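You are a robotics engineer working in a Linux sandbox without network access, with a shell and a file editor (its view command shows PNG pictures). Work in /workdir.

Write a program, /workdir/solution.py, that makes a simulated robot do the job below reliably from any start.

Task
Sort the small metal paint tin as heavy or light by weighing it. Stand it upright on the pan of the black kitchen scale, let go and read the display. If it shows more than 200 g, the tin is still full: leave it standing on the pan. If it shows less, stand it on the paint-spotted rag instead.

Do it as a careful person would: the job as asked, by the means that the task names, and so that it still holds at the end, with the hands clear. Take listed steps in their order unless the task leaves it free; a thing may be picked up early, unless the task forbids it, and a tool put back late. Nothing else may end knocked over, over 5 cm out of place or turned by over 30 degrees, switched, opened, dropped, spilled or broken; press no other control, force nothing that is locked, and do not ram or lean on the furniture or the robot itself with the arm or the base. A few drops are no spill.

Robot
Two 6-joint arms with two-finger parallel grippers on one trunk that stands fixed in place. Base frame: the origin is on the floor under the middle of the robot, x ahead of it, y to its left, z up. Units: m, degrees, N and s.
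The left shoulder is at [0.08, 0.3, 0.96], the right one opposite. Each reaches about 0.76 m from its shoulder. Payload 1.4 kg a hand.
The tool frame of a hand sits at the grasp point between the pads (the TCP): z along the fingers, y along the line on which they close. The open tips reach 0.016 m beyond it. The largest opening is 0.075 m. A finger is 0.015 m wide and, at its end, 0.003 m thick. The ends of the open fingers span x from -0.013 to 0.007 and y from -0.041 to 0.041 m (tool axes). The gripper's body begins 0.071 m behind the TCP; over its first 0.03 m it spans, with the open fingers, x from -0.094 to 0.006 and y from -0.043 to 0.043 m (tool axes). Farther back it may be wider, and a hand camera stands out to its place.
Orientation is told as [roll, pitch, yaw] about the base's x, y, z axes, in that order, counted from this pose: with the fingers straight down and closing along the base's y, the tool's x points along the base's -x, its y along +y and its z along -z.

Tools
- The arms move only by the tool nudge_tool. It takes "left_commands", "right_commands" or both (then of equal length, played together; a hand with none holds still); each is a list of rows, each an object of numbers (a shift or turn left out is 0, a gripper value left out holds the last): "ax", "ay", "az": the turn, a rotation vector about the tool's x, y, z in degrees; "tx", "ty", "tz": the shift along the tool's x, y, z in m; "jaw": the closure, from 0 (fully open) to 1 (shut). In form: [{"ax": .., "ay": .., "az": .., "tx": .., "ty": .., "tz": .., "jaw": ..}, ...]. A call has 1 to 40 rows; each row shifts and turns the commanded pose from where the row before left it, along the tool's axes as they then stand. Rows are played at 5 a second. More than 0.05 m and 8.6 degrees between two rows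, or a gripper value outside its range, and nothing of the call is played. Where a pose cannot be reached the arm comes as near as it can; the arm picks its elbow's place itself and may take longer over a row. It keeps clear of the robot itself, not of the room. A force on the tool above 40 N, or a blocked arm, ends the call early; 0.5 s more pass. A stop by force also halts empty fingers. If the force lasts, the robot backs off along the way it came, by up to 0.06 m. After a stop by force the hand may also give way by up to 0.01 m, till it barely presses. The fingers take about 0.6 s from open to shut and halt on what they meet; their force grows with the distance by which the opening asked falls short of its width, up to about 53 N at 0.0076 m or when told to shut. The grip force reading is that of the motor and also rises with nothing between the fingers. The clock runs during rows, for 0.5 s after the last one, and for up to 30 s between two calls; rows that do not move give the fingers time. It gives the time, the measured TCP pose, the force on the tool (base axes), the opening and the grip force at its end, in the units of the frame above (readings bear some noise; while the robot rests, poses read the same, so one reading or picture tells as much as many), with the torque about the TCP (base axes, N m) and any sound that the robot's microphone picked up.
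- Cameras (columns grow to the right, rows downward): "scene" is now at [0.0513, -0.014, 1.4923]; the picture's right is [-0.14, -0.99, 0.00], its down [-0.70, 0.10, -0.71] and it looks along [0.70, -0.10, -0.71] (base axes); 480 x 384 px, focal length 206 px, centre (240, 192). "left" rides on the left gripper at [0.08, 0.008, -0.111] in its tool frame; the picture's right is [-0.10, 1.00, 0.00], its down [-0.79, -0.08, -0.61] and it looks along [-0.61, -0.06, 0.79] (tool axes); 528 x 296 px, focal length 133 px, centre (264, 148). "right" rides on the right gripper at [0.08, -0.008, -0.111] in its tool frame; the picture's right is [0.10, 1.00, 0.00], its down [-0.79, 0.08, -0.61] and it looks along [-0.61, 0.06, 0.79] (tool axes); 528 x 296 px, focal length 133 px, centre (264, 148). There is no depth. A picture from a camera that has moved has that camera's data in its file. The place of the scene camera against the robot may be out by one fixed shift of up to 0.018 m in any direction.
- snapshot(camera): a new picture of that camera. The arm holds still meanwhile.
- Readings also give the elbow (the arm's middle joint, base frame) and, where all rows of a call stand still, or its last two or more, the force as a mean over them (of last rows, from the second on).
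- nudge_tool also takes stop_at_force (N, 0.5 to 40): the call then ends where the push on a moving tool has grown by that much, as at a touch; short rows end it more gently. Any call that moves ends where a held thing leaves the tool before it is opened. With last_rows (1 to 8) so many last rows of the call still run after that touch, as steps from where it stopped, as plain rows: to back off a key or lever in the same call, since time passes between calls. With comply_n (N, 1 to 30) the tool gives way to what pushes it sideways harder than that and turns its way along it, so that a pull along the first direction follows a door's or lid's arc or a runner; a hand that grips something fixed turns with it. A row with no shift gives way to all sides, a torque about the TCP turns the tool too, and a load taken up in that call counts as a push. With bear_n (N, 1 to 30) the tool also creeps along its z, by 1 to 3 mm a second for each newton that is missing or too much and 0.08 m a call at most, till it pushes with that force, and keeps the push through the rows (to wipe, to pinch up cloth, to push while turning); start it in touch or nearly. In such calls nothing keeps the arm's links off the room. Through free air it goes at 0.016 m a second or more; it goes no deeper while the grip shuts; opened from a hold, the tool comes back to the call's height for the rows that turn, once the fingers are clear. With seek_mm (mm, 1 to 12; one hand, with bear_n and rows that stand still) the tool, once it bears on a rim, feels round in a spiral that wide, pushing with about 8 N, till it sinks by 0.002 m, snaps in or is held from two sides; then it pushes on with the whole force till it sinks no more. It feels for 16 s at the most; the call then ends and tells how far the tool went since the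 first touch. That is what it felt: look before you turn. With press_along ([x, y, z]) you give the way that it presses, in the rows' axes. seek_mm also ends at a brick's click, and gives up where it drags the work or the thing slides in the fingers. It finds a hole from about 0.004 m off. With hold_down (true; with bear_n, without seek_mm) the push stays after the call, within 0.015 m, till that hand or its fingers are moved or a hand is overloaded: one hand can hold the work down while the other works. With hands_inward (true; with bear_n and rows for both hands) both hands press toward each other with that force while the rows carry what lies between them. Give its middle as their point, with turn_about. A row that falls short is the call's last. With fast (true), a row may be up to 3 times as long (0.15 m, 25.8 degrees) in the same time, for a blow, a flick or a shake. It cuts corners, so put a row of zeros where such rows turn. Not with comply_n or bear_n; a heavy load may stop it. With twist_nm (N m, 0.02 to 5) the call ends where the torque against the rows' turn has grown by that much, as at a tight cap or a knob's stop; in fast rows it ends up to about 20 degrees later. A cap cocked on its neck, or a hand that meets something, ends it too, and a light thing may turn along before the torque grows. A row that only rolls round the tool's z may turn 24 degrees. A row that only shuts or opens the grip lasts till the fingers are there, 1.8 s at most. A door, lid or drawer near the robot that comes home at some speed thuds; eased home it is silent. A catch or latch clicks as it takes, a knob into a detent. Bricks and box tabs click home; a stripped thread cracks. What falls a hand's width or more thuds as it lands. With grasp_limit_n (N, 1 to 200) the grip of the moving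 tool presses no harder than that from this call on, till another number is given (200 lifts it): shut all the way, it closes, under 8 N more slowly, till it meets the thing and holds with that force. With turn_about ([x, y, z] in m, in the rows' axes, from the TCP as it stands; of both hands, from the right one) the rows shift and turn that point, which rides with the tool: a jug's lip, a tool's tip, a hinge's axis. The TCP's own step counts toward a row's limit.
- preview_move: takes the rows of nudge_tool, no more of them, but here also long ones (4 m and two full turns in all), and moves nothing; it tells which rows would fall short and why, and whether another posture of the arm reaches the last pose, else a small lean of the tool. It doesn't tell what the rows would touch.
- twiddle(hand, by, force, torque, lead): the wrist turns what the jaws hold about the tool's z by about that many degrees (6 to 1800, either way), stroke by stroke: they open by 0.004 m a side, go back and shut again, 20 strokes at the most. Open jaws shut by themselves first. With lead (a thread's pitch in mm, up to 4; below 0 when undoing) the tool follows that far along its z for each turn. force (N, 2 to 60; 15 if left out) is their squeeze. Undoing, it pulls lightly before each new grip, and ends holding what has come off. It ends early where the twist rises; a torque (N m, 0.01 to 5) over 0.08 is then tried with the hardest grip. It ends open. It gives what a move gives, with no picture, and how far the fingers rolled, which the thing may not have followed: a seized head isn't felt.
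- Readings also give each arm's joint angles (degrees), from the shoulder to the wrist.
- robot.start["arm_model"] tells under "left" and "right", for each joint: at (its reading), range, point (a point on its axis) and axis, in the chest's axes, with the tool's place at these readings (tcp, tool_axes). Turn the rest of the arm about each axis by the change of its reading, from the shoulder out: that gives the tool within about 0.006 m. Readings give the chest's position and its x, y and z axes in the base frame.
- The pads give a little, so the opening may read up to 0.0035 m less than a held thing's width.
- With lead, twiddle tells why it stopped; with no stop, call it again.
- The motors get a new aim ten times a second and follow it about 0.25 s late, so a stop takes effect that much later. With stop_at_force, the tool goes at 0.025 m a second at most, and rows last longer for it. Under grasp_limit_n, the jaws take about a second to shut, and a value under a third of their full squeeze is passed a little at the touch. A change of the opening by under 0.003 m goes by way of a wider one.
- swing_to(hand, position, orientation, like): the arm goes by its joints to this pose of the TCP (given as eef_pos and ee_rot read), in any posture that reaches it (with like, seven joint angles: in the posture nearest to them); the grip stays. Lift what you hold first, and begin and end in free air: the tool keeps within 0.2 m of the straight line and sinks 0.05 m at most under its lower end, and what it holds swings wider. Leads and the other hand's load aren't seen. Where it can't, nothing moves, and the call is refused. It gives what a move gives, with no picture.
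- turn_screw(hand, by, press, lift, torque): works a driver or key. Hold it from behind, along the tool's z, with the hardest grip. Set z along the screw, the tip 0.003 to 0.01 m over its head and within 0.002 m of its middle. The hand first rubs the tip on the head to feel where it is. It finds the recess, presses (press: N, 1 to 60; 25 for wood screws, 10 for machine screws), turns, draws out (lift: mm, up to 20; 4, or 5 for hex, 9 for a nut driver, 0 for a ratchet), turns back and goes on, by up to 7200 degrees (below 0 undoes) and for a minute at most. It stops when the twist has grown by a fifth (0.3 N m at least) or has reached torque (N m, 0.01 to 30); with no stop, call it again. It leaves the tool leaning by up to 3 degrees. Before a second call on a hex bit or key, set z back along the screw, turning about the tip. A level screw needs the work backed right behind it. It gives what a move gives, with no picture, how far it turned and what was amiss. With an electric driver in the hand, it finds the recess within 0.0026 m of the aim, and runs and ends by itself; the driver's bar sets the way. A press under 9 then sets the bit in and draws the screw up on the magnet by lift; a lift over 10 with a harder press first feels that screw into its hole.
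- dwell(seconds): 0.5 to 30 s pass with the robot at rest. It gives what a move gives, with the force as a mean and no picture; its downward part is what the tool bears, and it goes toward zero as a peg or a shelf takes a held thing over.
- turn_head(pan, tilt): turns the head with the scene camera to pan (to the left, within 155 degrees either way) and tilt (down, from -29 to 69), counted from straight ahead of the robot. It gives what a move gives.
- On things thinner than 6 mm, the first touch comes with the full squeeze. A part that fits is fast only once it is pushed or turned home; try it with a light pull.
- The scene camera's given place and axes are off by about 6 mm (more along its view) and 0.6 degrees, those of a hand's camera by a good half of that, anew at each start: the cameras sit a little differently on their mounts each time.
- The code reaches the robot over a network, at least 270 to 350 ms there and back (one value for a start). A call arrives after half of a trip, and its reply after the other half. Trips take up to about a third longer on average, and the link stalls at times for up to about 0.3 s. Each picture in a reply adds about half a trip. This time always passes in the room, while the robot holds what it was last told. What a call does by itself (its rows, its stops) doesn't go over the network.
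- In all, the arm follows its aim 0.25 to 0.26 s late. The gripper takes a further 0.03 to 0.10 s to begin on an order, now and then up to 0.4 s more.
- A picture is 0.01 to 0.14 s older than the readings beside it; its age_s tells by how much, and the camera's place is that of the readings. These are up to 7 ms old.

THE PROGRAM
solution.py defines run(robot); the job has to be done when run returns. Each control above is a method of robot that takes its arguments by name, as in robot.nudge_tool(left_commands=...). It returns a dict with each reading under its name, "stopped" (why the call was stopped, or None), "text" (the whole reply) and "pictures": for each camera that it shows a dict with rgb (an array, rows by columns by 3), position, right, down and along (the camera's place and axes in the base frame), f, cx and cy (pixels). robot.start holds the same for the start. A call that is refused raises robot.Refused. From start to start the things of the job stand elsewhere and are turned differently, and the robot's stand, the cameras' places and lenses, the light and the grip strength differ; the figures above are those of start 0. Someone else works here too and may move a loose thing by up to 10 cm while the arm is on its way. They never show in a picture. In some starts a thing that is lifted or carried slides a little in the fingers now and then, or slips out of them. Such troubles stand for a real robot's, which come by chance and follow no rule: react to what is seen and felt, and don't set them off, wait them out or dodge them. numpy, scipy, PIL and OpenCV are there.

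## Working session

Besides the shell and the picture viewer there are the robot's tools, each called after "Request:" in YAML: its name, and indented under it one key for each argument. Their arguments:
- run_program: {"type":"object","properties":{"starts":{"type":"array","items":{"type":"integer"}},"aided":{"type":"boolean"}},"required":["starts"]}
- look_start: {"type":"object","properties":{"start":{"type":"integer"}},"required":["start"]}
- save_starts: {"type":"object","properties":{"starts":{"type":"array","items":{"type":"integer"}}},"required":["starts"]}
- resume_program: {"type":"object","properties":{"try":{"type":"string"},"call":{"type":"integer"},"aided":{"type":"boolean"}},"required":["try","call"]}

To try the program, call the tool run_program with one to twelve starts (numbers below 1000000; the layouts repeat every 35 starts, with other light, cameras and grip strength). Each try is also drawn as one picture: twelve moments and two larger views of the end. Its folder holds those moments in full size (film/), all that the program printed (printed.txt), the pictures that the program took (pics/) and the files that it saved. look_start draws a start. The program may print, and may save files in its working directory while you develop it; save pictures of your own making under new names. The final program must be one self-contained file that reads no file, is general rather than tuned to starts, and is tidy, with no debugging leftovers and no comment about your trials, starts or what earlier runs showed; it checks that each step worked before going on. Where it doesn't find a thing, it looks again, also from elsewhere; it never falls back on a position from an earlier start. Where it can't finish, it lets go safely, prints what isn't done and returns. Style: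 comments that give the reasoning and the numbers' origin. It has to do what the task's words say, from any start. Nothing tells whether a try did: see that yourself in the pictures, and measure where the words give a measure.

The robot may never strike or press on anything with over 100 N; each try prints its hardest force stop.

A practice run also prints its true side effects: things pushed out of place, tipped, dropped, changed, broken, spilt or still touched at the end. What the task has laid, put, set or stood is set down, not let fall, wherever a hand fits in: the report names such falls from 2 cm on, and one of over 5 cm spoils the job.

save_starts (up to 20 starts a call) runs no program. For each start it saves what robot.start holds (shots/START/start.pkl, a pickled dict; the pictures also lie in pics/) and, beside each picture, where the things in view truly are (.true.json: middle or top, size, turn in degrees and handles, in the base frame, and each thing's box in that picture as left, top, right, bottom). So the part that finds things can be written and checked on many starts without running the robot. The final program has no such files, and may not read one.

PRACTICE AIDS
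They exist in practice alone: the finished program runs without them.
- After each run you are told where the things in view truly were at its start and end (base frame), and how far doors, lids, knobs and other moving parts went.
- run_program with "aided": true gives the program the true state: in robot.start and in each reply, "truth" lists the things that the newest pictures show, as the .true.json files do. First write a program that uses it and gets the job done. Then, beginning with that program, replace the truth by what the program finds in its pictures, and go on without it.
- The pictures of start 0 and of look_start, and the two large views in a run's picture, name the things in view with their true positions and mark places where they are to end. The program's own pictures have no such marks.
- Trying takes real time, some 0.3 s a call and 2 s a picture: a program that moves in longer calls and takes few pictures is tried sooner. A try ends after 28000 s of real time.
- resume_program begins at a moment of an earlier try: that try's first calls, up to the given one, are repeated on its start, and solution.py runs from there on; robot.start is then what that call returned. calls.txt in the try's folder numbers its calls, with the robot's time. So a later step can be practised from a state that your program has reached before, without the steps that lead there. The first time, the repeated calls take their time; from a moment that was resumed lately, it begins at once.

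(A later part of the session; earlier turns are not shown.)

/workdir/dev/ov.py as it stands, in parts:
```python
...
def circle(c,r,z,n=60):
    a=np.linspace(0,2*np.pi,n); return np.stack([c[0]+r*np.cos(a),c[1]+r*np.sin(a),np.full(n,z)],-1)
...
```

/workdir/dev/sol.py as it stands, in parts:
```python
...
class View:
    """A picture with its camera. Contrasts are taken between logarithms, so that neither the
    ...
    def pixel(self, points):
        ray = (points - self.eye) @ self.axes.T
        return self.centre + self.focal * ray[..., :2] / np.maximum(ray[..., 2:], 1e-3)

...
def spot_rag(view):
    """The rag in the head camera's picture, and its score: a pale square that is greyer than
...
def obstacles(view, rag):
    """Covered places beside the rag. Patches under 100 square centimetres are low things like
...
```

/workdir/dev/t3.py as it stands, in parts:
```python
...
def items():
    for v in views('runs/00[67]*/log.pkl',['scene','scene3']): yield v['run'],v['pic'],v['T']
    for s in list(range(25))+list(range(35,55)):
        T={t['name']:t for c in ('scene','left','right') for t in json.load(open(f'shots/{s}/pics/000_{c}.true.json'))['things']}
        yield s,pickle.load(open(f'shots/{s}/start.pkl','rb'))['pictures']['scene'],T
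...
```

```bash
cd /workdir && ls runs | tail; ls runs/016*; for d in runs/016*/*14*; do ls $d; cat $d/notes.txt | head -80; done; cat dev/summ.py
```

```text
012_start9
013_start2
014_start17
014_start18
014_start3
014_start6
015_start0
016_start0
016_start14
016_start9
runs/016_start0:
calls.pkl
calls.txt
film
film.png
notes.txt
pics
printed.txt
solution.py

runs/016_start14:
calls.pkl
calls.txt
film
film.png
notes.txt
pics
printed.txt
solution.py

runs/016_start9:
calls.pkl
calls.txt
film
film.png
notes.txt
pics
printed.txt
solution.py
import pickle, json, numpy as np, cv2
for s in range(25):
    d=pickle.load(open(f'shots/{s}/start.pkl','rb'))
    th={}
    for c in ('scene','left','right'):
        for t in json.load(open(f'shots/{s}/pics/000_{c}.true.json'))['things']:
            th[t['name']]=t
    print('---',s,d['head pan, tilt'],d['left_eef_pos'],d['right_eef_pos'],d['chest position'], d['pictures']['scene']['f'], d['pictures']['left']['f'])
    for n,t in th.items():
        if 'door' in n or 'drawer' in n or n=='lid': continue
        print('   ',n,t.get('centre',t.get('top')),t.get('size'),t.get('yaw'),t.get('corners',''))ls: cannot access 'runs/016*/*14*': No such file or directory
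cat: 'runs/016*/*14*/notes.txt': No such file or directory
```

```bash
cd /workdir && cat runs/016_start14/notes.txt; cat runs/016_start14/printed.txt
```

```text
  4   7.3 HEAD scale 1.00 [626.5 -63.9]
  4   7.3 HEAD tin 4.46 [ 29.9 150. ] [ 29. 150.]
  7  13.8 appro l [ 132.6  -21.4 -150. ] [ 0.2 -1.1] 5.05  T [668  60 905] 0
  8  13.8 HEAD tin 4.44 [ 29.8 149.8] [ 29. 150.]
 10  19.4 line_ l [ 75.1  -4.2 -43.9] [0.2 0.5] 3.92  T [668  60 905] 0
 12  22.3 line_ l [ 24.7   0.3 -48.1] [ 1.8 -0.4] 4.41  T [668  60 905] 0
 14  25.7 take  l [ -8.2  -0.2 -48.3] [3.3 0.9] 4.58  T [668  60 905] 0
 16  28.5 take  l [ -8.4   0.6 -48.2] [3.4 1.1] 4.51 w 0.0703 N 0.0 T [668  60 906] 0
 16  28.5 TAKEN left 60 [ -6.9 -21.9  -1.2]
 18  32.3 bring l [ -8.6   0.5 -48.3] [3.5 0.8] 4.70 w 0.0703 N 2.9 T [658  65 940] 0
 20  34.8 bring l [ -8.8   0.8 -48.8] [3.6 0.5] 4.70 w 0.0703 N 2.8 T [654  45 947] 0
 22  38.1 bring l [-14.9   1.5 -77.7] [-0.6  0.7] 3.76 w 0.0682 N 1.1 T [645 -23 923] 0
 24  40.4 bring l [-22.3   1.1 -84.8] [6.9 0.3] 2.13 w 0.0682 N -0.9 T [645 -23 923] 0
 26  42.6 bring l [-10.4   1.1 -94.3] [ 2.5 -0.7] 3.94 w 0.0682 N 0.1 T [645 -23 923] 0
 30  50.5 DOWN 2.0
 35  60.0 HEAD scale 0.84 [627.4 -64. ]
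 35  60.0 HEAD tin 4.19 [ 7.7 65.8] [ 9. 66.]
 38  67.5 appro r [ 115.2  -14.3 -130.7] [ 3.4 -0.6] 4.44  T [648 -24 923] 0
 39  67.5 HEAD tin 2.69 [ 5.4 65.3] [ 9. 66.]
 41  72.5 line_ r [ 62.1  -4.3 -49.4] [1.5 0. ] 3.46  T [648 -24 923] 0
 43  75.1 line_ r [ 26.2  -0.6 -51.3] [4.3 0.1] 3.86  T [648 -24 923] 0
 45  77.3 line_ r [ 24.4  -1.1 -41.7] [ 2.5 -0.8] 3.42  T [648 -24 923] 0
 47  79.5 line_ r [ 24.    1.2 -38.8] [ 0.1 -0.3] 3.18  T [648 -24 923] 0
 49  81.6 line_ r [ 29.3   2.7 -41.3] [-1.6  1.7] 3.12  T [648 -24 923] 0
 51  83.8 line_ r [ 29.1   1.3 -44.9] [-2.3 -0.2] 3.27  T [648 -24 923] 0
 53  87.1 take  r [ -1.5  -0.2 -51.9] [-1.   1.1] 3.54  T [648 -24 923] 0
 55  89.8 take  r [ -1.7  -0.3 -51.8] [-1.1  0.5] 3.61 w 0.0716 N 0.0 T [648 -24 924] 0
 55  89.8 TAKEN right 54 [ -7.5 -17.8  19.4]
 57  92.8 bring r [ -2.   -0.5 -51.6] [-0.9  0.5] 3.57 w 0.0716 N 3.1 T [636 -30 937] 1
 62 103.6 HEAD scale 0.81 [628.4 -61.7]
 62 103.6 HEAD tin 4.25 [-7.8 43.6] [-5. 47.]
 65 110.4 appro r [ 130.4    2.6 -142. ] [ 4.2 -0.2] 4.53  T [634 -43 923] 0
 66 110.4 HEAD tin 3.50 [-7.4 45.2] [-5. 47.]
 68 115.6 line_ r [ 64.1   1.7 -52.8] [2.7 0.3] 3.30  T [634 -43 923] 0
 70 118.3 line_ r [ 25.6   2.4 -50.5] [4.4 1.1] 3.62  T [634 -43 923] 0
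 72 120.8 line_ r [ 21.1  -1.2 -49.9] [4.5 1. ] 3.89  T [634 -43 923] 0
 74 124.2 take  r [ -8.   -1.9 -46.8] [ 4.2 -1.6] 3.55  T [634 -43 923] 0
 76 127.0 take  r [ -7.3   0.1 -45.4] [ 0.7 -1.3] 3.59 w 0.0704 N 0.0 T [633 -42 923] 0
 76 127.0 TAKEN right 48 [ -6.7 -21.3  19.9]
 78 130.1 bring r [ -6.9  -0.4 -43.2] [-3.7  0.2] 3.65 w 0.0704 N 3.8 T [623 -46 942] 1
 80 132.5 bring r [ -5.6   0.  -43.4] [-5.2 -0.4] 3.61 w 0.0704 N 2.8 T [632 -63 949] 1
 82 134.8 bring r [ -6.8  -0.1 -43.3] [-3.9 -0.1] 3.71 w 0.0704 N 3.0 T [627 -65 946] 0
 84 137.4 bring r [ -8.7  -1.6 -44.6] [-5.3  1.8] 3.46 w 0.0699 N 2.5 T [635 -82 940] 1
 85 137.4 HEAD scale 0.87 [632.  -63.6]
 90 147.8 DOWN 2.9
 95 156.8 HEAD scale 0.93 [627.  -64.3]
 95 156.8 HEAD tin 4.01 [-3.6  7.3] [-3.  8.]
 98 163.4 appro r [ 127.2    1.  -142.3] [ 4.3 -0.1] 4.36  T [636 -82 923] 0
 99 163.4 HEAD tin 3.29 [-3.8  8.9] [-3.  8.]
101 168.2 scale 0.92
101 168.2 read 314
103 171.0 scale 0.96
103 171.0 read 314
108 180.8 HEAD scale 0.93 [627.  -64.2]
108 180.8 HEAD tin 4.02 [-3.8  7. ] [-3.  8.]
109 180.8 HEAD rag 0.55 [949.1 402.4]
110 180.8 HEAD scale 0.93 [627.  -64.2]
110 180.8 HEAD tin 4.01 [-3.7  7.2] [-3.  8.]
111 180.8 HEAD rag 0.55 [949.5 402.3]
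112 180.8 HEAD scale 0.93 [626.9 -64.3]
112 180.8 HEAD tin 4.01 [-3.6  7.2] [-3.  8.]
113 180.8 HEAD rag 0.54 [949.4 402.4]
114 180.8 HEAD scale 0.93 [627.  -64.2]
114 180.8 HEAD tin 4.00 [-3.5  7.1] [-3.  8.]
115 180.8 HEAD rag 0.55 [949.6 402.3]
116 180.8 HEAD scale 0.93 [627.  -64.2]
116 180.8 HEAD tin 4.00 [-3.6  7.1] [-3.  8.]
117 180.8 HEAD rag 0.55 [949.4 402.8]
118 180.8 HEAD scale 0.93 [627.  -64.2]
118 180.8 HEAD tin 4.04 [-3.5  7. ] [-3.  8.]
119 180.8 HEAD rag 0.55 [949.6 402.8]
120 180.8 HEAD scale 0.93 [627.  -64.2]
120 180.8 HEAD tin 4.02 [-3.5  7. ] [-3.  8.]
121 180.8 HEAD rag 0.55 [949.7 402.5]
122 180.8 HEAD scale 0.93 [626.9 -64.3]
122 180.8 HEAD tin 4.00 [-3.5  7.2] [-3.  8.]
123 180.8 HEAD rag 0.55 [949.7 402.5]
Looking again: the tin doesn't come up high enough to pass over the scale
Looking again: stopped in row 3 (right hand): the held thing left the tool; the commanded pose is now the measured one
The display shows 314 g.
Looking again: no place on the rag is within reach
Looking again: no place on the rag is within reach
Looking again: no place on the rag is within reach
Looking again: no place on the rag is within reach
Looking again: no place on the rag is within reach
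Looking again: no place on the rag is within reach
Looking again: no place on the rag is within reach
Looking again: no place on the rag is within reach
Not done: the tin weighs 314 g but is not seen standing where it belongs.
```

```bash
cd /workdir && cat > dev/t20.py <<'E'
import pickle,sys,glob,numpy as np
for d in sorted(glob.glob('runs/*')):
    try: L=pickle.load(open(d+'/calls.pkl','rb'))
    except Exception as e: continue
    for i,(n,kw,r) in enumerate(L):
        if isinstance(r,dict) and r.get('stopped'):
            print(d,i,n,kw.get('_stack'),r['stopped'], r.get('left_grip_width'),r.get('right_grip_width'),r.get('left_gripper_force'),r.get('right_gripper_force'))
L=pickle.load(open('runs/016_start14/calls.pkl','rb'))
for i in list(range(14,34))+list(range(54,62)):
    n,kw,r=L[i]
    s='left' if i<40 else 'right'
    tr={t['name']:t for t in (r.get('truth') or [])}
    print(i,n,kw.get('_stack')[2:4],len(kw.get(s+'_commands',[])),r.get('clock'),r.get(s+'_eef_pos'),r.get(s+'_grip_width'),r.get(s+'_gripper_force'),r.get(s+'_wrist_force'),r.get('stopped'),[ (k,t.get('centre') or t.get('top')) for k,t in tr.items() if 'tin' in k or 'lid' in k])
    if 'sound' in r.get('text','').lower() or 'thud' in r.get('text',''): print('    ',r['text'])
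E
python3 dev/t20.py
```

```text
runs/010_start4 25 nudge_tool ['play', 'command', 'move', 'bring', 'transfer'] stopped in row 6 (right hand): the held thing left the tool; the commanded pose is now the measured one 0.075 0.0002 0.0 34.7
runs/014_start3 51 nudge_tool ['play', 'command', 'move', 'bring', 'move_tin'] stopped in row 9 (right hand): the held thing left the tool; the commanded pose is now the measured one 0.075 0.0 0.1 40.1
runs/014_start3 74 nudge_tool ['play', 'command', 'move', 'bring', 'move_tin'] stopped in row 9 (right hand): the held thing left the tool; the commanded pose is now the measured one 0.075 0.0 0.0 44.2
runs/015_start0 33 nudge_tool ['play', 'command', 'move', 'run', 'run'] stopped in row 4 (right hand): the arm was blocked (hand on something outside); the commanded pose is now the measured one 0.0751 0.0 0.0 37.4
runs/016_start14 58 nudge_tool ['play', 'command', 'move', 'bring', 'carry'] stopped in row 3 (right hand): the held thing left the tool; the commanded pose is now the measured one 0.0751 0.0002 0.1 40.3
14 snapshot ['follow', 'take'] 0 None None None None None None [('small enamel tin', [0.668, 0.06, 0.905]), ('lid', [0.668, 0.06, 0.943])]
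15 nudge_tool ['take', 'g'] 1 28.5 [0.6772, 0.0565, 0.9179] 0.0703 57.2 [2.0, -0.2, 2.0] None [('small enamel tin', [0.668, 0.06, 0.906]), ('lid', [0.668, 0.061, 0.943])]
16 snapshot ['follow', 'take'] 0 None None None None None None [('small enamel tin', [0.668, 0.06, 0.906]), ('lid', [0.668, 0.061, 0.943])]
17 nudge_tool ['move', 'bring'] 9 32.3 [0.6671, 0.0611, 0.9547] 0.0703 56.9 [-3.5, 1.6, -6.3] None [('small enamel tin', [0.658, 0.065, 0.94]), ('lid', [0.658, 0.065, 0.978])]
18 snapshot ['follow', 'bring'] 0 None None None None None None [('small enamel tin', [0.658, 0.065, 0.94]), ('lid', [0.658, 0.065, 0.978])]
19 nudge_tool ['move', 'bring'] 3 34.8 [0.6623, 0.0397, 0.961] 0.0703 56.7 [-7.4, 3.4, -4.5] None [('small enamel tin', [0.654, 0.045, 0.947]), ('lid', [0.654, 0.045, 0.985])]
20 snapshot ['follow', 'bring'] 0 None None None None None None [('small enamel tin', [0.654, 0.045, 0.947]), ('lid', [0.654, 0.045, 0.985])]
21 nudge_tool ['move', 'bring'] 5 38.1 [0.6551, -0.0306, 0.9723] 0.0682 56.4 [-9.6, 6.2, -3.9] None [('small enamel tin', [0.645, -0.023, 0.923]), ('lid', [0.646, -0.024, 0.964])]
22 snapshot ['follow', 'bring'] 0 None None None None None None [('small enamel tin', [0.645, -0.023, 0.923]), ('lid', [0.646, -0.024, 0.964])]
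23 nudge_tool ['move', 'bring'] 2 40.4 [0.662, -0.0314, 1.0067] 0.0682 57.5 [-3.6, 1.8, -0.3] None [('small enamel tin', [0.645, -0.023, 0.923]), ('lid', [0.652, -0.027, 1.0])]
24 snapshot ['follow', 'bring'] 0 None None None None None None [('small enamel tin', [0.645, -0.023, 0.923]), ('lid', [0.652, -0.027, 0.999])]
25 nudge_tool ['move', 'bring'] 2 42.6 [0.657, -0.028, 0.9818] 0.0682 57.1 [-6.2, 3.5, -1.1] None [('small enamel tin', [0.645, -0.023, 0.923]), ('lid', [0.646, -0.023, 0.975])]
26 snapshot ['follow', 'bring'] 0 None None None None None None [('small enamel tin', [0.645, -0.023, 0.923]), ('lid', [0.647, -0.023, 0.975])]
27 nudge_tool ['move', 'set_down'] 6 45.7 [0.6585, -0.0285, 0.9708] 0.0682 56.9 [7.0, -4.4, 2.1] None [('small enamel tin', [0.647, -0.024, 0.923]), ('lid', [0.648, -0.024, 0.963])]
28 nudge_tool ['move', 'set_down'] 4 47.4 [0.6577, -0.0296, 0.9703] 0.0682 56.8 [3.4, -2.4, 0.2] None [('small enamel tin', [0.648, -0.024, 0.923]), ('lid', [0.648, -0.024, 0.963])]
29 nudge_tool ['relax', 'set_down'] 5 49.2 [0.658, -0.0301, 0.9703] 0.0682 57.0 [-1.5, 0.5, -0.8] None [('small enamel tin', [0.648, -0.024, 0.923]), ('lid', [0.648, -0.024, 0.963])]
30 nudge_tool ['set_down', 'g'] 1 50.5 [0.656, -0.0297, 0.9638] 0.0751 0.0 [-9.2, 5.5, -2.8] None [('small enamel tin', [0.648, -0.024, 0.923]), ('lid', [0.648, -0.024, 0.963])]
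31 nudge_tool ['move', 'park'] 7 52.8 [0.6112, -0.0044, 0.9707] 0.0751 0.1 [7.0, -3.3, 0.5] None [('small enamel tin', [0.648, -0.024, 0.923]), ('lid', [0.648, -0.024, 0.963])]
32 nudge_tool ['move', 'park'] 4 54.5 [0.5755, 0.0155, 1.0316] 0.0751 0.0 [5.2, -1.8, 2.1] None [('small enamel tin', [0.648, -0.024, 0.923]), ('lid', [0.648, -0.024, 0.963])]
33 nudge_tool ['move', 'park'] 11 57.6 [0.313, 0.1611, 1.0332] 0.0751 0.1 [1.5, -0.6, 1.4] None [('small enamel tin', [0.648, -0.024, 0.923]), ('lid', [0.648, -0.024, 0.963])]
54 nudge_tool ['take', 'g'] 1 89.8 [0.6469, -0.017, 0.9534] 0.0716 57.5 [-9.3, -4.2, 1.1] None [('small enamel tin', [0.648, -0.024, 0.924]), ('lid', [0.648, -0.024, 0.963])]
55 snapshot ['follow', 'take'] 0 None None None None None None [('small enamel tin', [0.648, -0.024, 0.924]), ('lid', [0.648, -0.024, 0.963])]
56 nudge_tool ['move', 'bring'] 6 92.8 [0.6358, -0.0227, 0.9696] 0.0716 57.2 [8.9, 4.9, -1.9] None [('small enamel tin', [0.636, -0.03, 0.937]), ('lid', [0.637, -0.029, 0.976])]
57 snapshot ['follow', 'bring'] 0 None None None None None None [('small enamel tin', [0.636, -0.03, 0.937]), ('lid', [0.637, -0.029, 0.976])]
58 nudge_tool ['move', 'bring'] 3 96.3 [0.6431, -0.0363, 1.0083] 0.0002 40.3 [0.0, -0.4, 0.3] stopped in row 3 (right hand): the held thing left the tool; the commanded pose is now the measured one [('small enamel tin', [0.634, -0.043, 0.923]), ('lid', [0.633, -0.043, 0.963])]
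59 nudge_tool ['let_go', 'step'] 1 97.8 [0.6431, -0.0362, 1.0083] 0.0751 0.0 [1.6, 0.7, 0.5] None [('small enamel tin', [0.634, -0.043, 0.923]), ('lid', [0.633, -0.043, 0.963])]
60 nudge_tool ['move', 'park'] 13 101.3 [0.3244, -0.1793, 1.0311] 0.0751 0.1 [0.5, 1.6, 1.8] None [('small enamel tin', [0.634, -0.043, 0.923]), ('lid', [0.633, -0.043, 0.963])]
61 nudge_tool ['move', 'park'] 7 103.6 [0.3461, -0.2975, 1.0234] 0.0751 0.2 [-1.3, 0.6, 0.3] None [('small enamel tin', [0.634, -0.043, 0.923]), ('lid', [0.633, -0.043, 0.963])]
```

View /workdir/runs/016_start14/film.png

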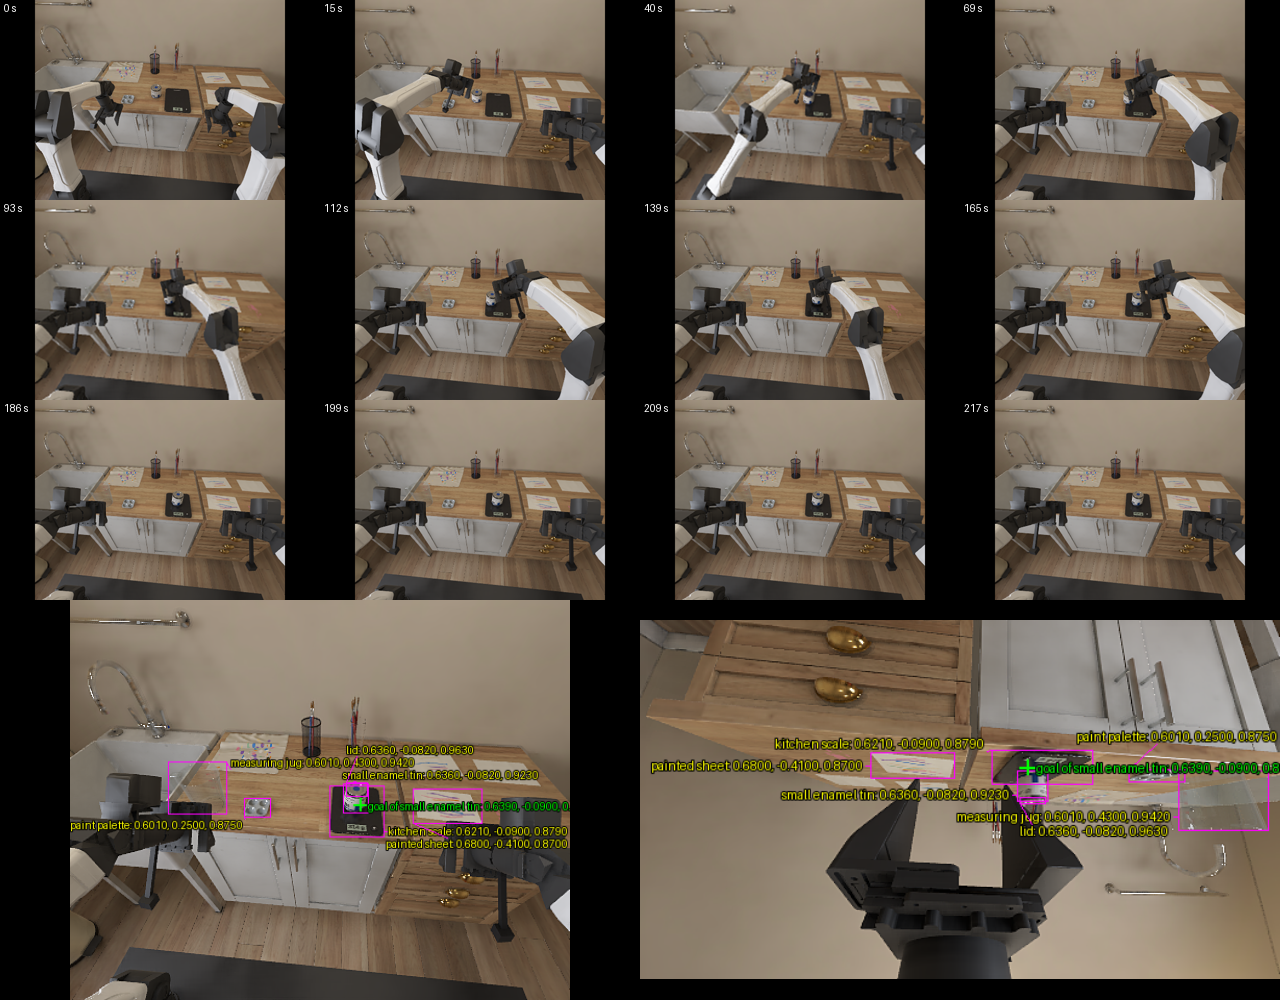

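```bash
cd /workdir && grep -h -E "TAKEN|bring|DOWN| w 0" runs/014*/notes.txt runs/016_start0/notes.txt runs/016_start9/notes.txt | cut -c1-110
```

```text
 20  37.5 take  l [-11.1  -1.6 -62.6] [4.4 1.7] 3.97 w 0.0697 N 0.0 T [748 170 906] 0
 20  37.5 TAKEN left 66 [ -7.8  15.1 -10.3]
 22  41.5 bring l [-14.4  -1.8 -62.5] [7.3 2.6] 4.11 w 0.0697 N 3.0 T [731 172 923] 2
 24  44.8 bring l [-12.1  -1.4 -62.9] [5.2 2.1] 4.01 w 0.0697 N 3.0 T [736 171 944] 0
 26  47.6 bring l [-12.   -1.2 -63.7] [5.5 1.8] 4.07 w 0.0697 N 2.7 T [732 152 946] 1
 28  50.8 bring l [-12.5  -1.4 -63.2] [5.9 2.2] 4.10 w 0.0697 N 3.3 T [714  89 941] 0
 30  54.0 bring l [-11.   -1.6 -63. ] [4.3 2.1] 3.97 w 0.0697 N 3.7 T [701  29 948] 1
 32  57.6 bring l [ -8.4  -1.4 -64.4] [2.  1.8] 3.93 w 0.0697 N 2.5 T [683 -29 944] 2
 38  69.8 DOWN 1.0
 20  37.5 take  l [ -8.3   4.1 -50. ] [ 2.  -5.3] 4.42 w 0.0706 N 0.0 T [660 -15 905] 0
 20  37.5 TAKEN left 57 [  6.5 -24.8   2.2]
 22  41.5 bring l [-11.2   3.1 -49.6] [ 5.4 -2.2] 4.45 w 0.0706 N 2.7 T [645  -7 928] 2
 24  44.4 bring l [ -9.4   3.6 -50.4] [ 3.5 -2.3] 4.44 w 0.0706 N 2.6 T [650  -9 942] 0
 26  47.0 bring l [-10.3   3.3 -49.9] [ 4.6 -2.3] 4.47 w 0.0706 N 3.7 T [634   4 934] 1
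 28  49.4 bring l [ -8.9   3.8 -51. ] [ 2.8 -2.4] 4.45 w 0.0706 N 3.6 T [634   4 948] 1
 30  52.2 bring l [ -8.6   3.5 -50.5] [ 2.4 -2.4] 4.36 w 0.0705 N 3.2 T [593  41 949] 1
 36  64.5 DOWN -1.0
 57 102.1 take  r [ -9.4   5.  -47.2] [ 1.3 -4.3] 3.41 w 0.0703 N 0.0 T [600  39 906] 0
 57 102.1 TAKEN right 51 [ -4.1 -19.3  10.3]
 59 105.8 bring r [ -9.8   4.7 -46.4] [ 2.4 -6.7] 3.33 w 0.0703 N 3.2 T [587  31 934] 2
 61 108.5 bring r [ -9.    5.3 -46.6] [ 0.8 -5. ] 3.29 w 0.0703 N 2.7 T [589  33 942] 0
 63 111.2 bring r [ -9.3   5.3 -46.6] [ 1.3 -4.6] 3.30 w 0.0703 N 2.8 T [594  17 939] 1
 65 114.3 bring r [-10.2   4.4 -47.4] [ 2.5 -6.6] 3.61 w 0.0703 N 2.6 T [625 -52 938] 1
 67 117.4 bring r [-10.    4.1 -47.3] [ 2.6 -6.5] 3.55 w 0.0703 N 2.6 T [ 653 -118  943] 0
 69 120.5 bring r [ -9.9   4.4 -45.8] [-1.2 -5.1] 3.40 w 0.0703 N 2.9 T [ 683 -186  946] 0
 75 131.6 DOWN 0.7
 18  36.4 take  l [ -9.    1.5 -48.9] [ 2.2 -0.4] 4.23 w 0.0708 N 0.0 T [699 101 906] 0
 18  36.4 TAKEN left 57 [  1.6 -17.9  13.3]
 20  40.4 bring l [-10.7   1.1 -48.5] [ 4.2 -0.2] 4.22 w 0.0708 N 3.3 T [684 107 930] 2
 22  43.3 bring l [ -8.5   1.3 -48.7] [ 1.9 -0.1] 4.34 w 0.0708 N 3.0 T [688 106 945] 0
 24  46.2 bring l [ -9.6   0.6 -49.2] [3.  0.4] 4.46 w 0.0708 N 2.9 T [682  88 948] 1
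 26  49.3 bring l [ -9.4   0.8 -49.4] [2.9 0.4] 4.22 w 0.0708 N 2.3 T [665  29 945] 0
 31  60.2 DOWN 0.6
 50  97.2 take  r [ -9.8   0.4 -55.4] [2.1 0.9] 3.42 w 0.0699 N 0.0 T [670  27 906] 0
 50  97.2 TAKEN right 63 [-1.3 -9.5  7.4]
 73 142.2 take  r [ -9.7   0.5 -56.7] [1.3 0.8] 3.38 w 0.0702 N 0.0 T [658  24 906] 0
 73 142.2 TAKEN right 63 [-4.9 -8.8  8.7]
 92 182.1 take  r [ -9.8   0.7 -54.5] [1.7 0.6] 3.39 w 0.0699 N 0.0 T [647  20 905] 0
 92 182.1 TAKEN right 63 [-1.6 -8.4  7.2]
 94 186.0 bring r [-12.8   0.3 -54.7] [4.6 0.7] 3.58 w 0.0699 N 3.2 T [632  12 928] 2
 96 188.9 bring r [ -9.9   0.2 -55.3] [2. 1.] 3.49 w 0.0699 N 3.0 T [638  15 949] 0
 98 191.6 bring r [-10.6  -0.1 -55.1] [2.3 1. ] 3.57 w 0.0699 N 3.0 T [647   2 948] 0
100 194.7 bring r [-10.7   0.1 -55. ] [2.5 1. ] 3.47 w 0.0699 N 3.1 T [687 -65 948] 0
102 197.9 bring r [-11.4   0.5 -56.8] [-1.2  0.5] 3.33 w 0.0692 N 3.5 T [ 723 -128  948] 3
108 210.3 DOWN 2.2
 16  31.1 take  r [ -3.8   2.3 -46.8] [ 0.2 -2.2] 3.48 w 0.0712 N 0.0 T [608 -75 906] 0
 16  31.1 TAKEN right 48 [-9.9 -8.3  7. ]
 18  35.1 bring r [ -5.6   2.  -46.3] [ 1.9 -2.7] 3.53 w 0.0712 N 3.2 T [593 -80 932] 2
 20  38.0 bring r [ -4.    2.8 -47. ] [ 0.1 -2.6] 3.71 w 0.0712 N 3.0 T [598 -78 944] 0
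 22  40.8 bring r [ -3.3   2.4 -46.4] [-0.8 -2.6] 3.75 w 0.0712 N 2.6 T [610 -92 949] 0
 24  43.9 bring r [ -5.3   2.4 -45.9] [ 0.1 -3.1] 3.50 w 0.0712 N 3.2 T [ 646 -158  942] 1
 26  47.1 bring r [ -4.3   2.9 -48. ] [ 1.9 -1.9] 3.40 w 0.0712 N 3.5 T [ 689 -222  948] 0
 32  59.5 DOWN -0.7
 20  33.1 take  r [-11.2   3.  -44.1] [ 1.3 -3.5] 3.58 w 0.0700 N 0.0 T [535 139 905] 0
 20  33.1 TAKEN right 48 [0.3 9.3 2.5]
 22  36.7 bring r [-11.1   2.7 -43.9] [ 0.6 -3.5] 3.51 w 0.0700 N 2.7 T [528 132 944] 0
 24  39.1 bring r [-12.7   2.6 -45.5] [ 2.9 -3.3] 3.65 w 0.0700 N 3.4 T [531 113 935] 1
 26  41.2 bring r [-11.4   2.8 -44.5] [ 0.7 -3.5] 3.58 w 0.0700 N 3.1 T [532 114 949] 0
 28  43.9 bring r [-11.9   2.4 -44.1] [ 1.  -3.4] 3.97 w 0.0700 N 3.3 T [548  47 942] 0
 30  46.7 bring r [-11.9   3.4 -44.3] [ 2.8 -4.8] 3.71 w 0.0700 N 2.9 T [565 -21 944] 0
 32  49.5 bring r [-12.4   3.  -44.3] [ 1.9 -3.5] 3.61 w 0.0700 N 2.7 T [580 -89 943] 0
 39  61.2 DOWN -1.8
 22  34.0 take  l [ -9.3  -2.5 -48.8] [2.9 3.2] 4.15 w 0.0707 N 0.0 T [680  52 905] 0
 22  34.0 TAKEN left 54 [-1.3 11.4  1. ]
 24  37.5 bring l [-10.   -2.7 -49.4] [4.1 3.9] 4.35 w 0.0707 N 3.1 T [669  55 943] 0
 26  39.9 bring l [-10.5  -2.7 -49. ] [4.6 3.7] 4.35 w 0.0707 N 3.4 T [650  50 942] 0
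 28  42.6 bring l [ -9.5  -3.  -49. ] [4.  3.9] 4.17 w 0.0707 N 3.4 T [589  37 944] 0
 33  52.9 DOWN 0.3
 52  84.4 take  r [ -9.9  -0.9 -47.3] [ 1.9 -0.1] 3.83 w 0.0705 N 0.0 T [593  36 905] 0
 52  84.4 TAKEN right 54 [ 9.1 21.9  4.9]
 54  88.0 bring r [ -9.5  -1.2 -47.2] [0.9 0.1] 3.91 w 0.0705 N 2.9 T [583  31 943] 0
 56  90.3 bring r [-10.4  -1.4 -47.4] [2.4 0.2] 3.91 w 0.0705 N 3.2 T [592  14 947] 0
 58  93.2 bring r [-10.6  -1.5 -48. ] [2.7 3. ] 4.02 w 0.0705 N 2.8 T [638 -63 950] 1
 60  96.2 bring r [-10.4  -0.9 -47.5] [2.2 2.2] 3.82 w 0.0705 N 2.9 T [ 682 -139  948] 0
 66 106.2 DOWN 0.4
 97 162.2 take  r [-11.7  -1.5 -46.1] [3.7 3.1] 4.09 w 0.0703 N 0.0 T [ 682 -139  924] 0
 97 162.2 TAKEN right 51 [ 2.3 16.4  3.4]
 99 165.4 bring r [-12.   -0.8 -45.5] [3.9 2.3] 3.81 w 0.0703 N 3.8 T [ 669 -142  939] 1
101 167.7 bring r [-11.   -1.6 -46.5] [2.8 3.1] 3.80 w 0.0703 N 3.2 T [ 665 -124  944] 0
103 170.5 bring r [-10.4  -2.1 -46.3] [2.6 3.3] 3.86 w 0.0703 N 2.8 T [641 -55 949] 1
105 173.5 bring r [ -9.2  -1.4 -44.4] [-2.7  1.5] 3.81 w 0.0703 N 2.4 T [616  10 944] 0
110 184.1 DOWN 3.8
130 220.5 take  l [ -9.7  -4.4 -70.5] [2.3 4.1] 3.83 w 0.0702 N 0.0 T [623  14 906] 0
130 220.5 TAKEN left 69 [-5.5 12.1  5.7]
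132 224.2 bring l [-10.3  -4.7 -71. ] [3.  4.2] 3.91 w 0.0702 N 3.2 T [612  18 941] 0
134 226.6 bring l [ -9.5  -4.8 -70.6] [2.4 4.1] 3.90 w 0.0702 N 2.9 T [623  33 949] 1
136 229.7 bring l [ -9.5  -3.9 -70.8] [2.2 4.2] 4.07 w 0.0702 N 2.7 T [668 108 945] 0
138 232.8 bring l [-10.3  -4.2 -70.8] [2.8 4.4] 3.47 w 0.0702 N 2.8 T [712 175 944] 0
140 235.9 bring l [ -9.6  -4.  -70.7] [1.9 4.1] 3.10 w 0.0702 N 3.0 T [761 246 945] 1
145 246.0 DOWN 1.7
```

```bash
cd /workdir && cat runs/016_start0/notes.txt | tail -32 | head -14; cat runs/016_start9/notes.txt | tail -42; cat runs/016_start9/printed.txt
```

```text
 57  92.3 HEAD scale 0.95 [560.1 -95.3]
 57  92.3 HEAD tin 4.24 [0.2 4.1] [3. 3.]
 58  92.3 HEAD rag 0.52 [878.9 360.4]
 61 100.9 appro l [ 153.9    7.1 -129.1] [-5.1 -4.7] 5.38  T [587 -87 923] 0
 62 100.9 HEAD tin 3.09 [2.  2.5] [3. 3.]
 65 108.7 HEAD scale 0.95 [560.2 -95.4]
 65 108.7 HEAD tin 4.26 [0.2 4.2] [3. 3.]
 66 108.7 HEAD rag 0.52 [878.7 359.9]
 67 108.7 HEAD scale 0.94 [560.1 -95.3]
 67 108.7 HEAD tin 4.27 [0.  4.2] [3. 3.]
 68 108.7 HEAD rag 0.52 [878.7 359.8]
 69 108.7 HEAD scale 0.94 [560.1 -95.3]
 69 108.7 HEAD tin 4.26 [0.1 4.2] [3. 3.]
 70 108.7 HEAD rag 0.52 [879.  359.9]
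 71 115.0 HEAD tin 4.31 [-5.8 -0.1] [-6. -1.]
 74 122.2 appro r [ 133.6   -4.4 -151.5] [5.2 0.8] 4.99  T [ 682 -140  923] 0
 75 122.2 HEAD tin 3.92 [-5.6  0.4] [-6. -1.]
 77 126.8 scale 0.99
 77 126.8 read 314
 79 129.3 scale 1.03
 79 129.3 read 314
 84 138.7 HEAD scale 1.01 [ 672.1 -154.3]
 84 138.7 HEAD tin 4.31 [-5.8 -0.1] [-6. -1.]
 85 138.7 HEAD rag 0.57 [889.6 355.7]
 88 148.2 appro r [ 132.2   -0.9 -150.8] [5.2 1.3] 5.12  T [ 682 -140  923] 0
 89 148.2 HEAD tin 3.88 [-5.2  0.7] [-6. -1.]
 91 153.5 line_ r [ 57.5   2.  -42.6] [0.3 2.7] 3.57  T [ 682 -140  923] 0
 93 156.1 line_ r [ 26.   -4.6 -48.4] [6.3 3.9] 3.62  T [ 682 -140  923] 0
 95 159.5 take  r [-11.7  -3.  -46.3] [4.3 3.4] 4.15  T [ 682 -140  923] 0
 97 162.2 take  r [-11.7  -1.5 -46.1] [3.7 3.1] 4.09 w 0.0703 N 0.0 T [ 682 -139  924] 0
 97 162.2 TAKEN right 51 [ 2.3 16.4  3.4]
 99 165.4 bring r [-12.   -0.8 -45.5] [3.9 2.3] 3.81 w 0.0703 N 3.8 T [ 669 -142  939] 1
101 167.7 bring r [-11.   -1.6 -46.5] [2.8 3.1] 3.80 w 0.0703 N 3.2 T [ 665 -124  944] 0
103 170.5 bring r [-10.4  -2.1 -46.3] [2.6 3.3] 3.86 w 0.0703 N 2.8 T [641 -55 949] 1
105 173.5 bring r [ -9.2  -1.4 -44.4] [-2.7  1.5] 3.81 w 0.0703 N 2.4 T [616  10 944] 0
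110 184.1 DOWN 3.8
115 193.8 HEAD scale 1.10 [ 671.6 -154.3]
115 193.8 HEAD tin 4.74 [-64.5 154.4] [-66. 153.]
116 193.8 HEAD rag 0.57 [889.9 355.4]
119 203.4 appro l [ 130.2    3.5 -148.3] [-3.2  0.9] 5.10  T [622  14 905] 0
120 203.4 HEAD tin 3.04 [-64.1 153.9] [-66. 153.]
122 208.7 line_ l [ 71.9  -0.6 -70.1] [-0.1  3.9] 4.13  T [622  14 905] 0
124 211.7 line_ l [ 23.9  -6.4 -70.8] [2.2 3.6] 4.44  T [622  14 905] 0
126 214.3 line_ l [ 23.4  -5.7 -71. ] [2.2 3.4] 4.40  T [622  14 905] 0
128 217.8 take  l [ -9.3  -5.2 -70.9] [2.6 3.6] 3.97  T [622  14 905] 0
130 220.5 take  l [ -9.7  -4.4 -70.5] [2.3 4.1] 3.83 w 0.0702 N 0.0 T [623  14 906] 0
130 220.5 TAKEN left 69 [-5.5 12.1  5.7]
132 224.2 bring l [-10.3  -4.7 -71. ] [3.  4.2] 3.91 w 0.0702 N 3.2 T [612  18 941] 0
134 226.6 bring l [ -9.5  -4.8 -70.6] [2.4 4.1] 3.90 w 0.0702 N 2.9 T [623  33 949] 1
136 229.7 bring l [ -9.5  -3.9 -70.8] [2.2 4.2] 4.07 w 0.0702 N 2.7 T [668 108 945] 0
138 232.8 bring l [-10.3  -4.2 -70.8] [2.8 4.4] 3.47 w 0.0702 N 2.8 T [712 175 944] 0
140 235.9 bring l [ -9.6  -4.  -70.7] [1.9 4.1] 3.10 w 0.0702 N 3.0 T [761 246 945] 1
145 246.0 DOWN 1.7
149 253.9 HEAD scale 1.10 [ 671.6 -154.3]
149 253.9 HEAD tin 4.46 [ 83.3 385.5] [ 79. 385.]
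150 253.9 HEAD rag 0.57 [895.4 355. ]
The display shows 314 g.
Done: the tin is light and stands on the rag.
```

```bash
cd /workdir && cat > dev/t21.py <<'E'
import pickle,sys,glob,numpy as np,cv2
sys.path.insert(0,'dev')
from sol import *
L=pickle.load(open('runs/016_start9/calls.pkl','rb'))
for i in range(136,151):
    n,kw,r=L[i]
    tr={t['name']:t for t in (r.get('truth') or [])}
    j=tr.get('measuring jug')
    print(i,n,kw.get('_stack')[2:4],r.get('left_eef_pos'),r.get('left_ee_rot'),r.get('left_elbow'),j and (j.get('centre'),j.get('size'),j.get('yaw'),j.get('handles')))
v=View(L[116][2]['pictures']['scene'])
rag,s=spot_rag(v); b=obstacles(v,rag)
im=cv2.resize(L[116][2]['pictures']['scene']['rgb'],None,fx=3,fy=3,interpolation=cv2.INTER_CUBIC)
for p in v.pixel(b): cv2.circle(im,tuple((p*3).astype(int)),1,(255,0,0),-1)
cv2.imwrite('v1.png',im[200:700,300:1100,::-1])
sel=b[(b[:,1]>0.2)]
for x in np.arange(0.5,0.86,0.02):
    q=sel[np.abs(sel[:,0]-x)<0.003]
    print(round(x,2), q[:,1].min() if len(q) else None)
E
python3 dev/t21.py
```

```text
136 snapshot ['follow', 'bring'] None None None ([0.65, 0.381, 0.942], [0.173, 0.12, 0.145], 90.0, [[0.65, 0.461, 0.95]])
137 nudge_tool ['move', 'bring'] [0.7213, 0.1759, 0.9847] [-9.7, -68.3, -1.9] [0.2739, 0.2588, 1.1385] ([0.65, 0.381, 0.942], [0.173, 0.12, 0.145], 90.0, [[0.65, 0.461, 0.95]])
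138 snapshot ['follow', 'bring'] None None None ([0.65, 0.381, 0.942], [0.173, 0.12, 0.145], 90.0, [[0.65, 0.461, 0.95]])
139 nudge_tool ['move', 'bring'] [0.7696, 0.2471, 0.9865] [-10.2, -68.5, 4.8] [0.3097, 0.285, 1.085] ([0.65, 0.381, 0.942], [0.173, 0.12, 0.145], 90.0, [[0.65, 0.461, 0.95]])
140 snapshot ['follow', 'bring'] None None None ([0.65, 0.381, 0.942], [0.173, 0.12, 0.145], 90.0, [[0.65, 0.461, 0.95]])
141 nudge_tool ['move', 'set_down'] [0.7706, 0.2471, 0.9493] [-10.2, -68.8, 4.9] [0.3115, 0.2829, 1.0862] ([0.65, 0.381, 0.942], [0.173, 0.12, 0.145], 90.0, [[0.65, 0.461, 0.95]])
142 nudge_tool ['move', 'set_down'] [0.7722, 0.2463, 0.949] [-10.6, -69.6, 5.2] [0.3126, 0.2835, 1.0865] ([0.65, 0.381, 0.942], [0.173, 0.12, 0.145], 90.0, [[0.65, 0.461, 0.95]])
143 nudge_tool ['move', 'set_down'] [0.7727, 0.2467, 0.9491] [-11.1, -70.6, 5.7] [0.3108, 0.2832, 1.0902] ([0.65, 0.381, 0.942], [0.173, 0.12, 0.145], 90.0, [[0.65, 0.461, 0.95]])
144 nudge_tool ['relax', 'set_down'] [0.7721, 0.2459, 0.9468] [-10.4, -70.4, 4.9] [0.3099, 0.2853, 1.089] ([0.65, 0.381, 0.942], [0.173, 0.12, 0.145], 90.0, [[0.65, 0.461, 0.95]])
145 nudge_tool ['set_down', 'g'] [0.7722, 0.2455, 0.9471] [-10.4, -70.4, 4.9] [0.3099, 0.2853, 1.089] ([0.65, 0.381, 0.942], [0.173, 0.12, 0.145], 90.0, [[0.65, 0.461, 0.95]])
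146 nudge_tool ['move', 'park'] [0.7218, 0.25, 0.9527] [-10.2, -69.7, 4.7] [0.2736, 0.2841, 1.1426] ([0.642, 0.385, 0.943], [0.173, 0.12, 0.145], 82.0, [[0.654, 0.465, 0.95]])
147 nudge_tool ['move', 'park'] [0.664, 0.2538, 1.0243] [-0.2, -46.6, -3.9] [0.2915, 0.2816, 1.1203] ([0.635, 0.389, 0.942], [0.173, 0.12, 0.145], 72.0, [[0.659, 0.466, 0.95]])
148 nudge_tool ['move', 'park'] [0.3493, 0.2781, 1.0324] [0.3, -45.2, -4.8] [-0.039, 0.3089, 1.1992] ([0.635, 0.389, 0.942], [0.173, 0.12, 0.145], 72.0, [[0.659, 0.466, 0.95]])
149 snapshot ['survey', 'step'] None None None ([0.635, 0.389, 0.942], [0.173, 0.12, 0.145], 72.0, [[0.659, 0.466, 0.95]])
150 snapshot ['find_rag', 'step'] None None None ([0.635, 0.389, 0.942], [0.173, 0.12, 0.145], 72.0, [[0.659, 0.466, 0.95]])
0.5 0.34000000000000075
0.52 0.34500000000000075
0.54 0.35500000000000076
0.56 0.36000000000000076
0.58 0.36500000000000077
0.6 0.3700000000000008
0.62 0.33000000000000074
0.64 0.34000000000000075
0.66 0.3050000000000007
0.68 0.3100000000000007
0.7 0.3150000000000007
0.72 None
0.74 None
0.76 None
0.78 None
0.8 None
0.82 None
0.84 None
```

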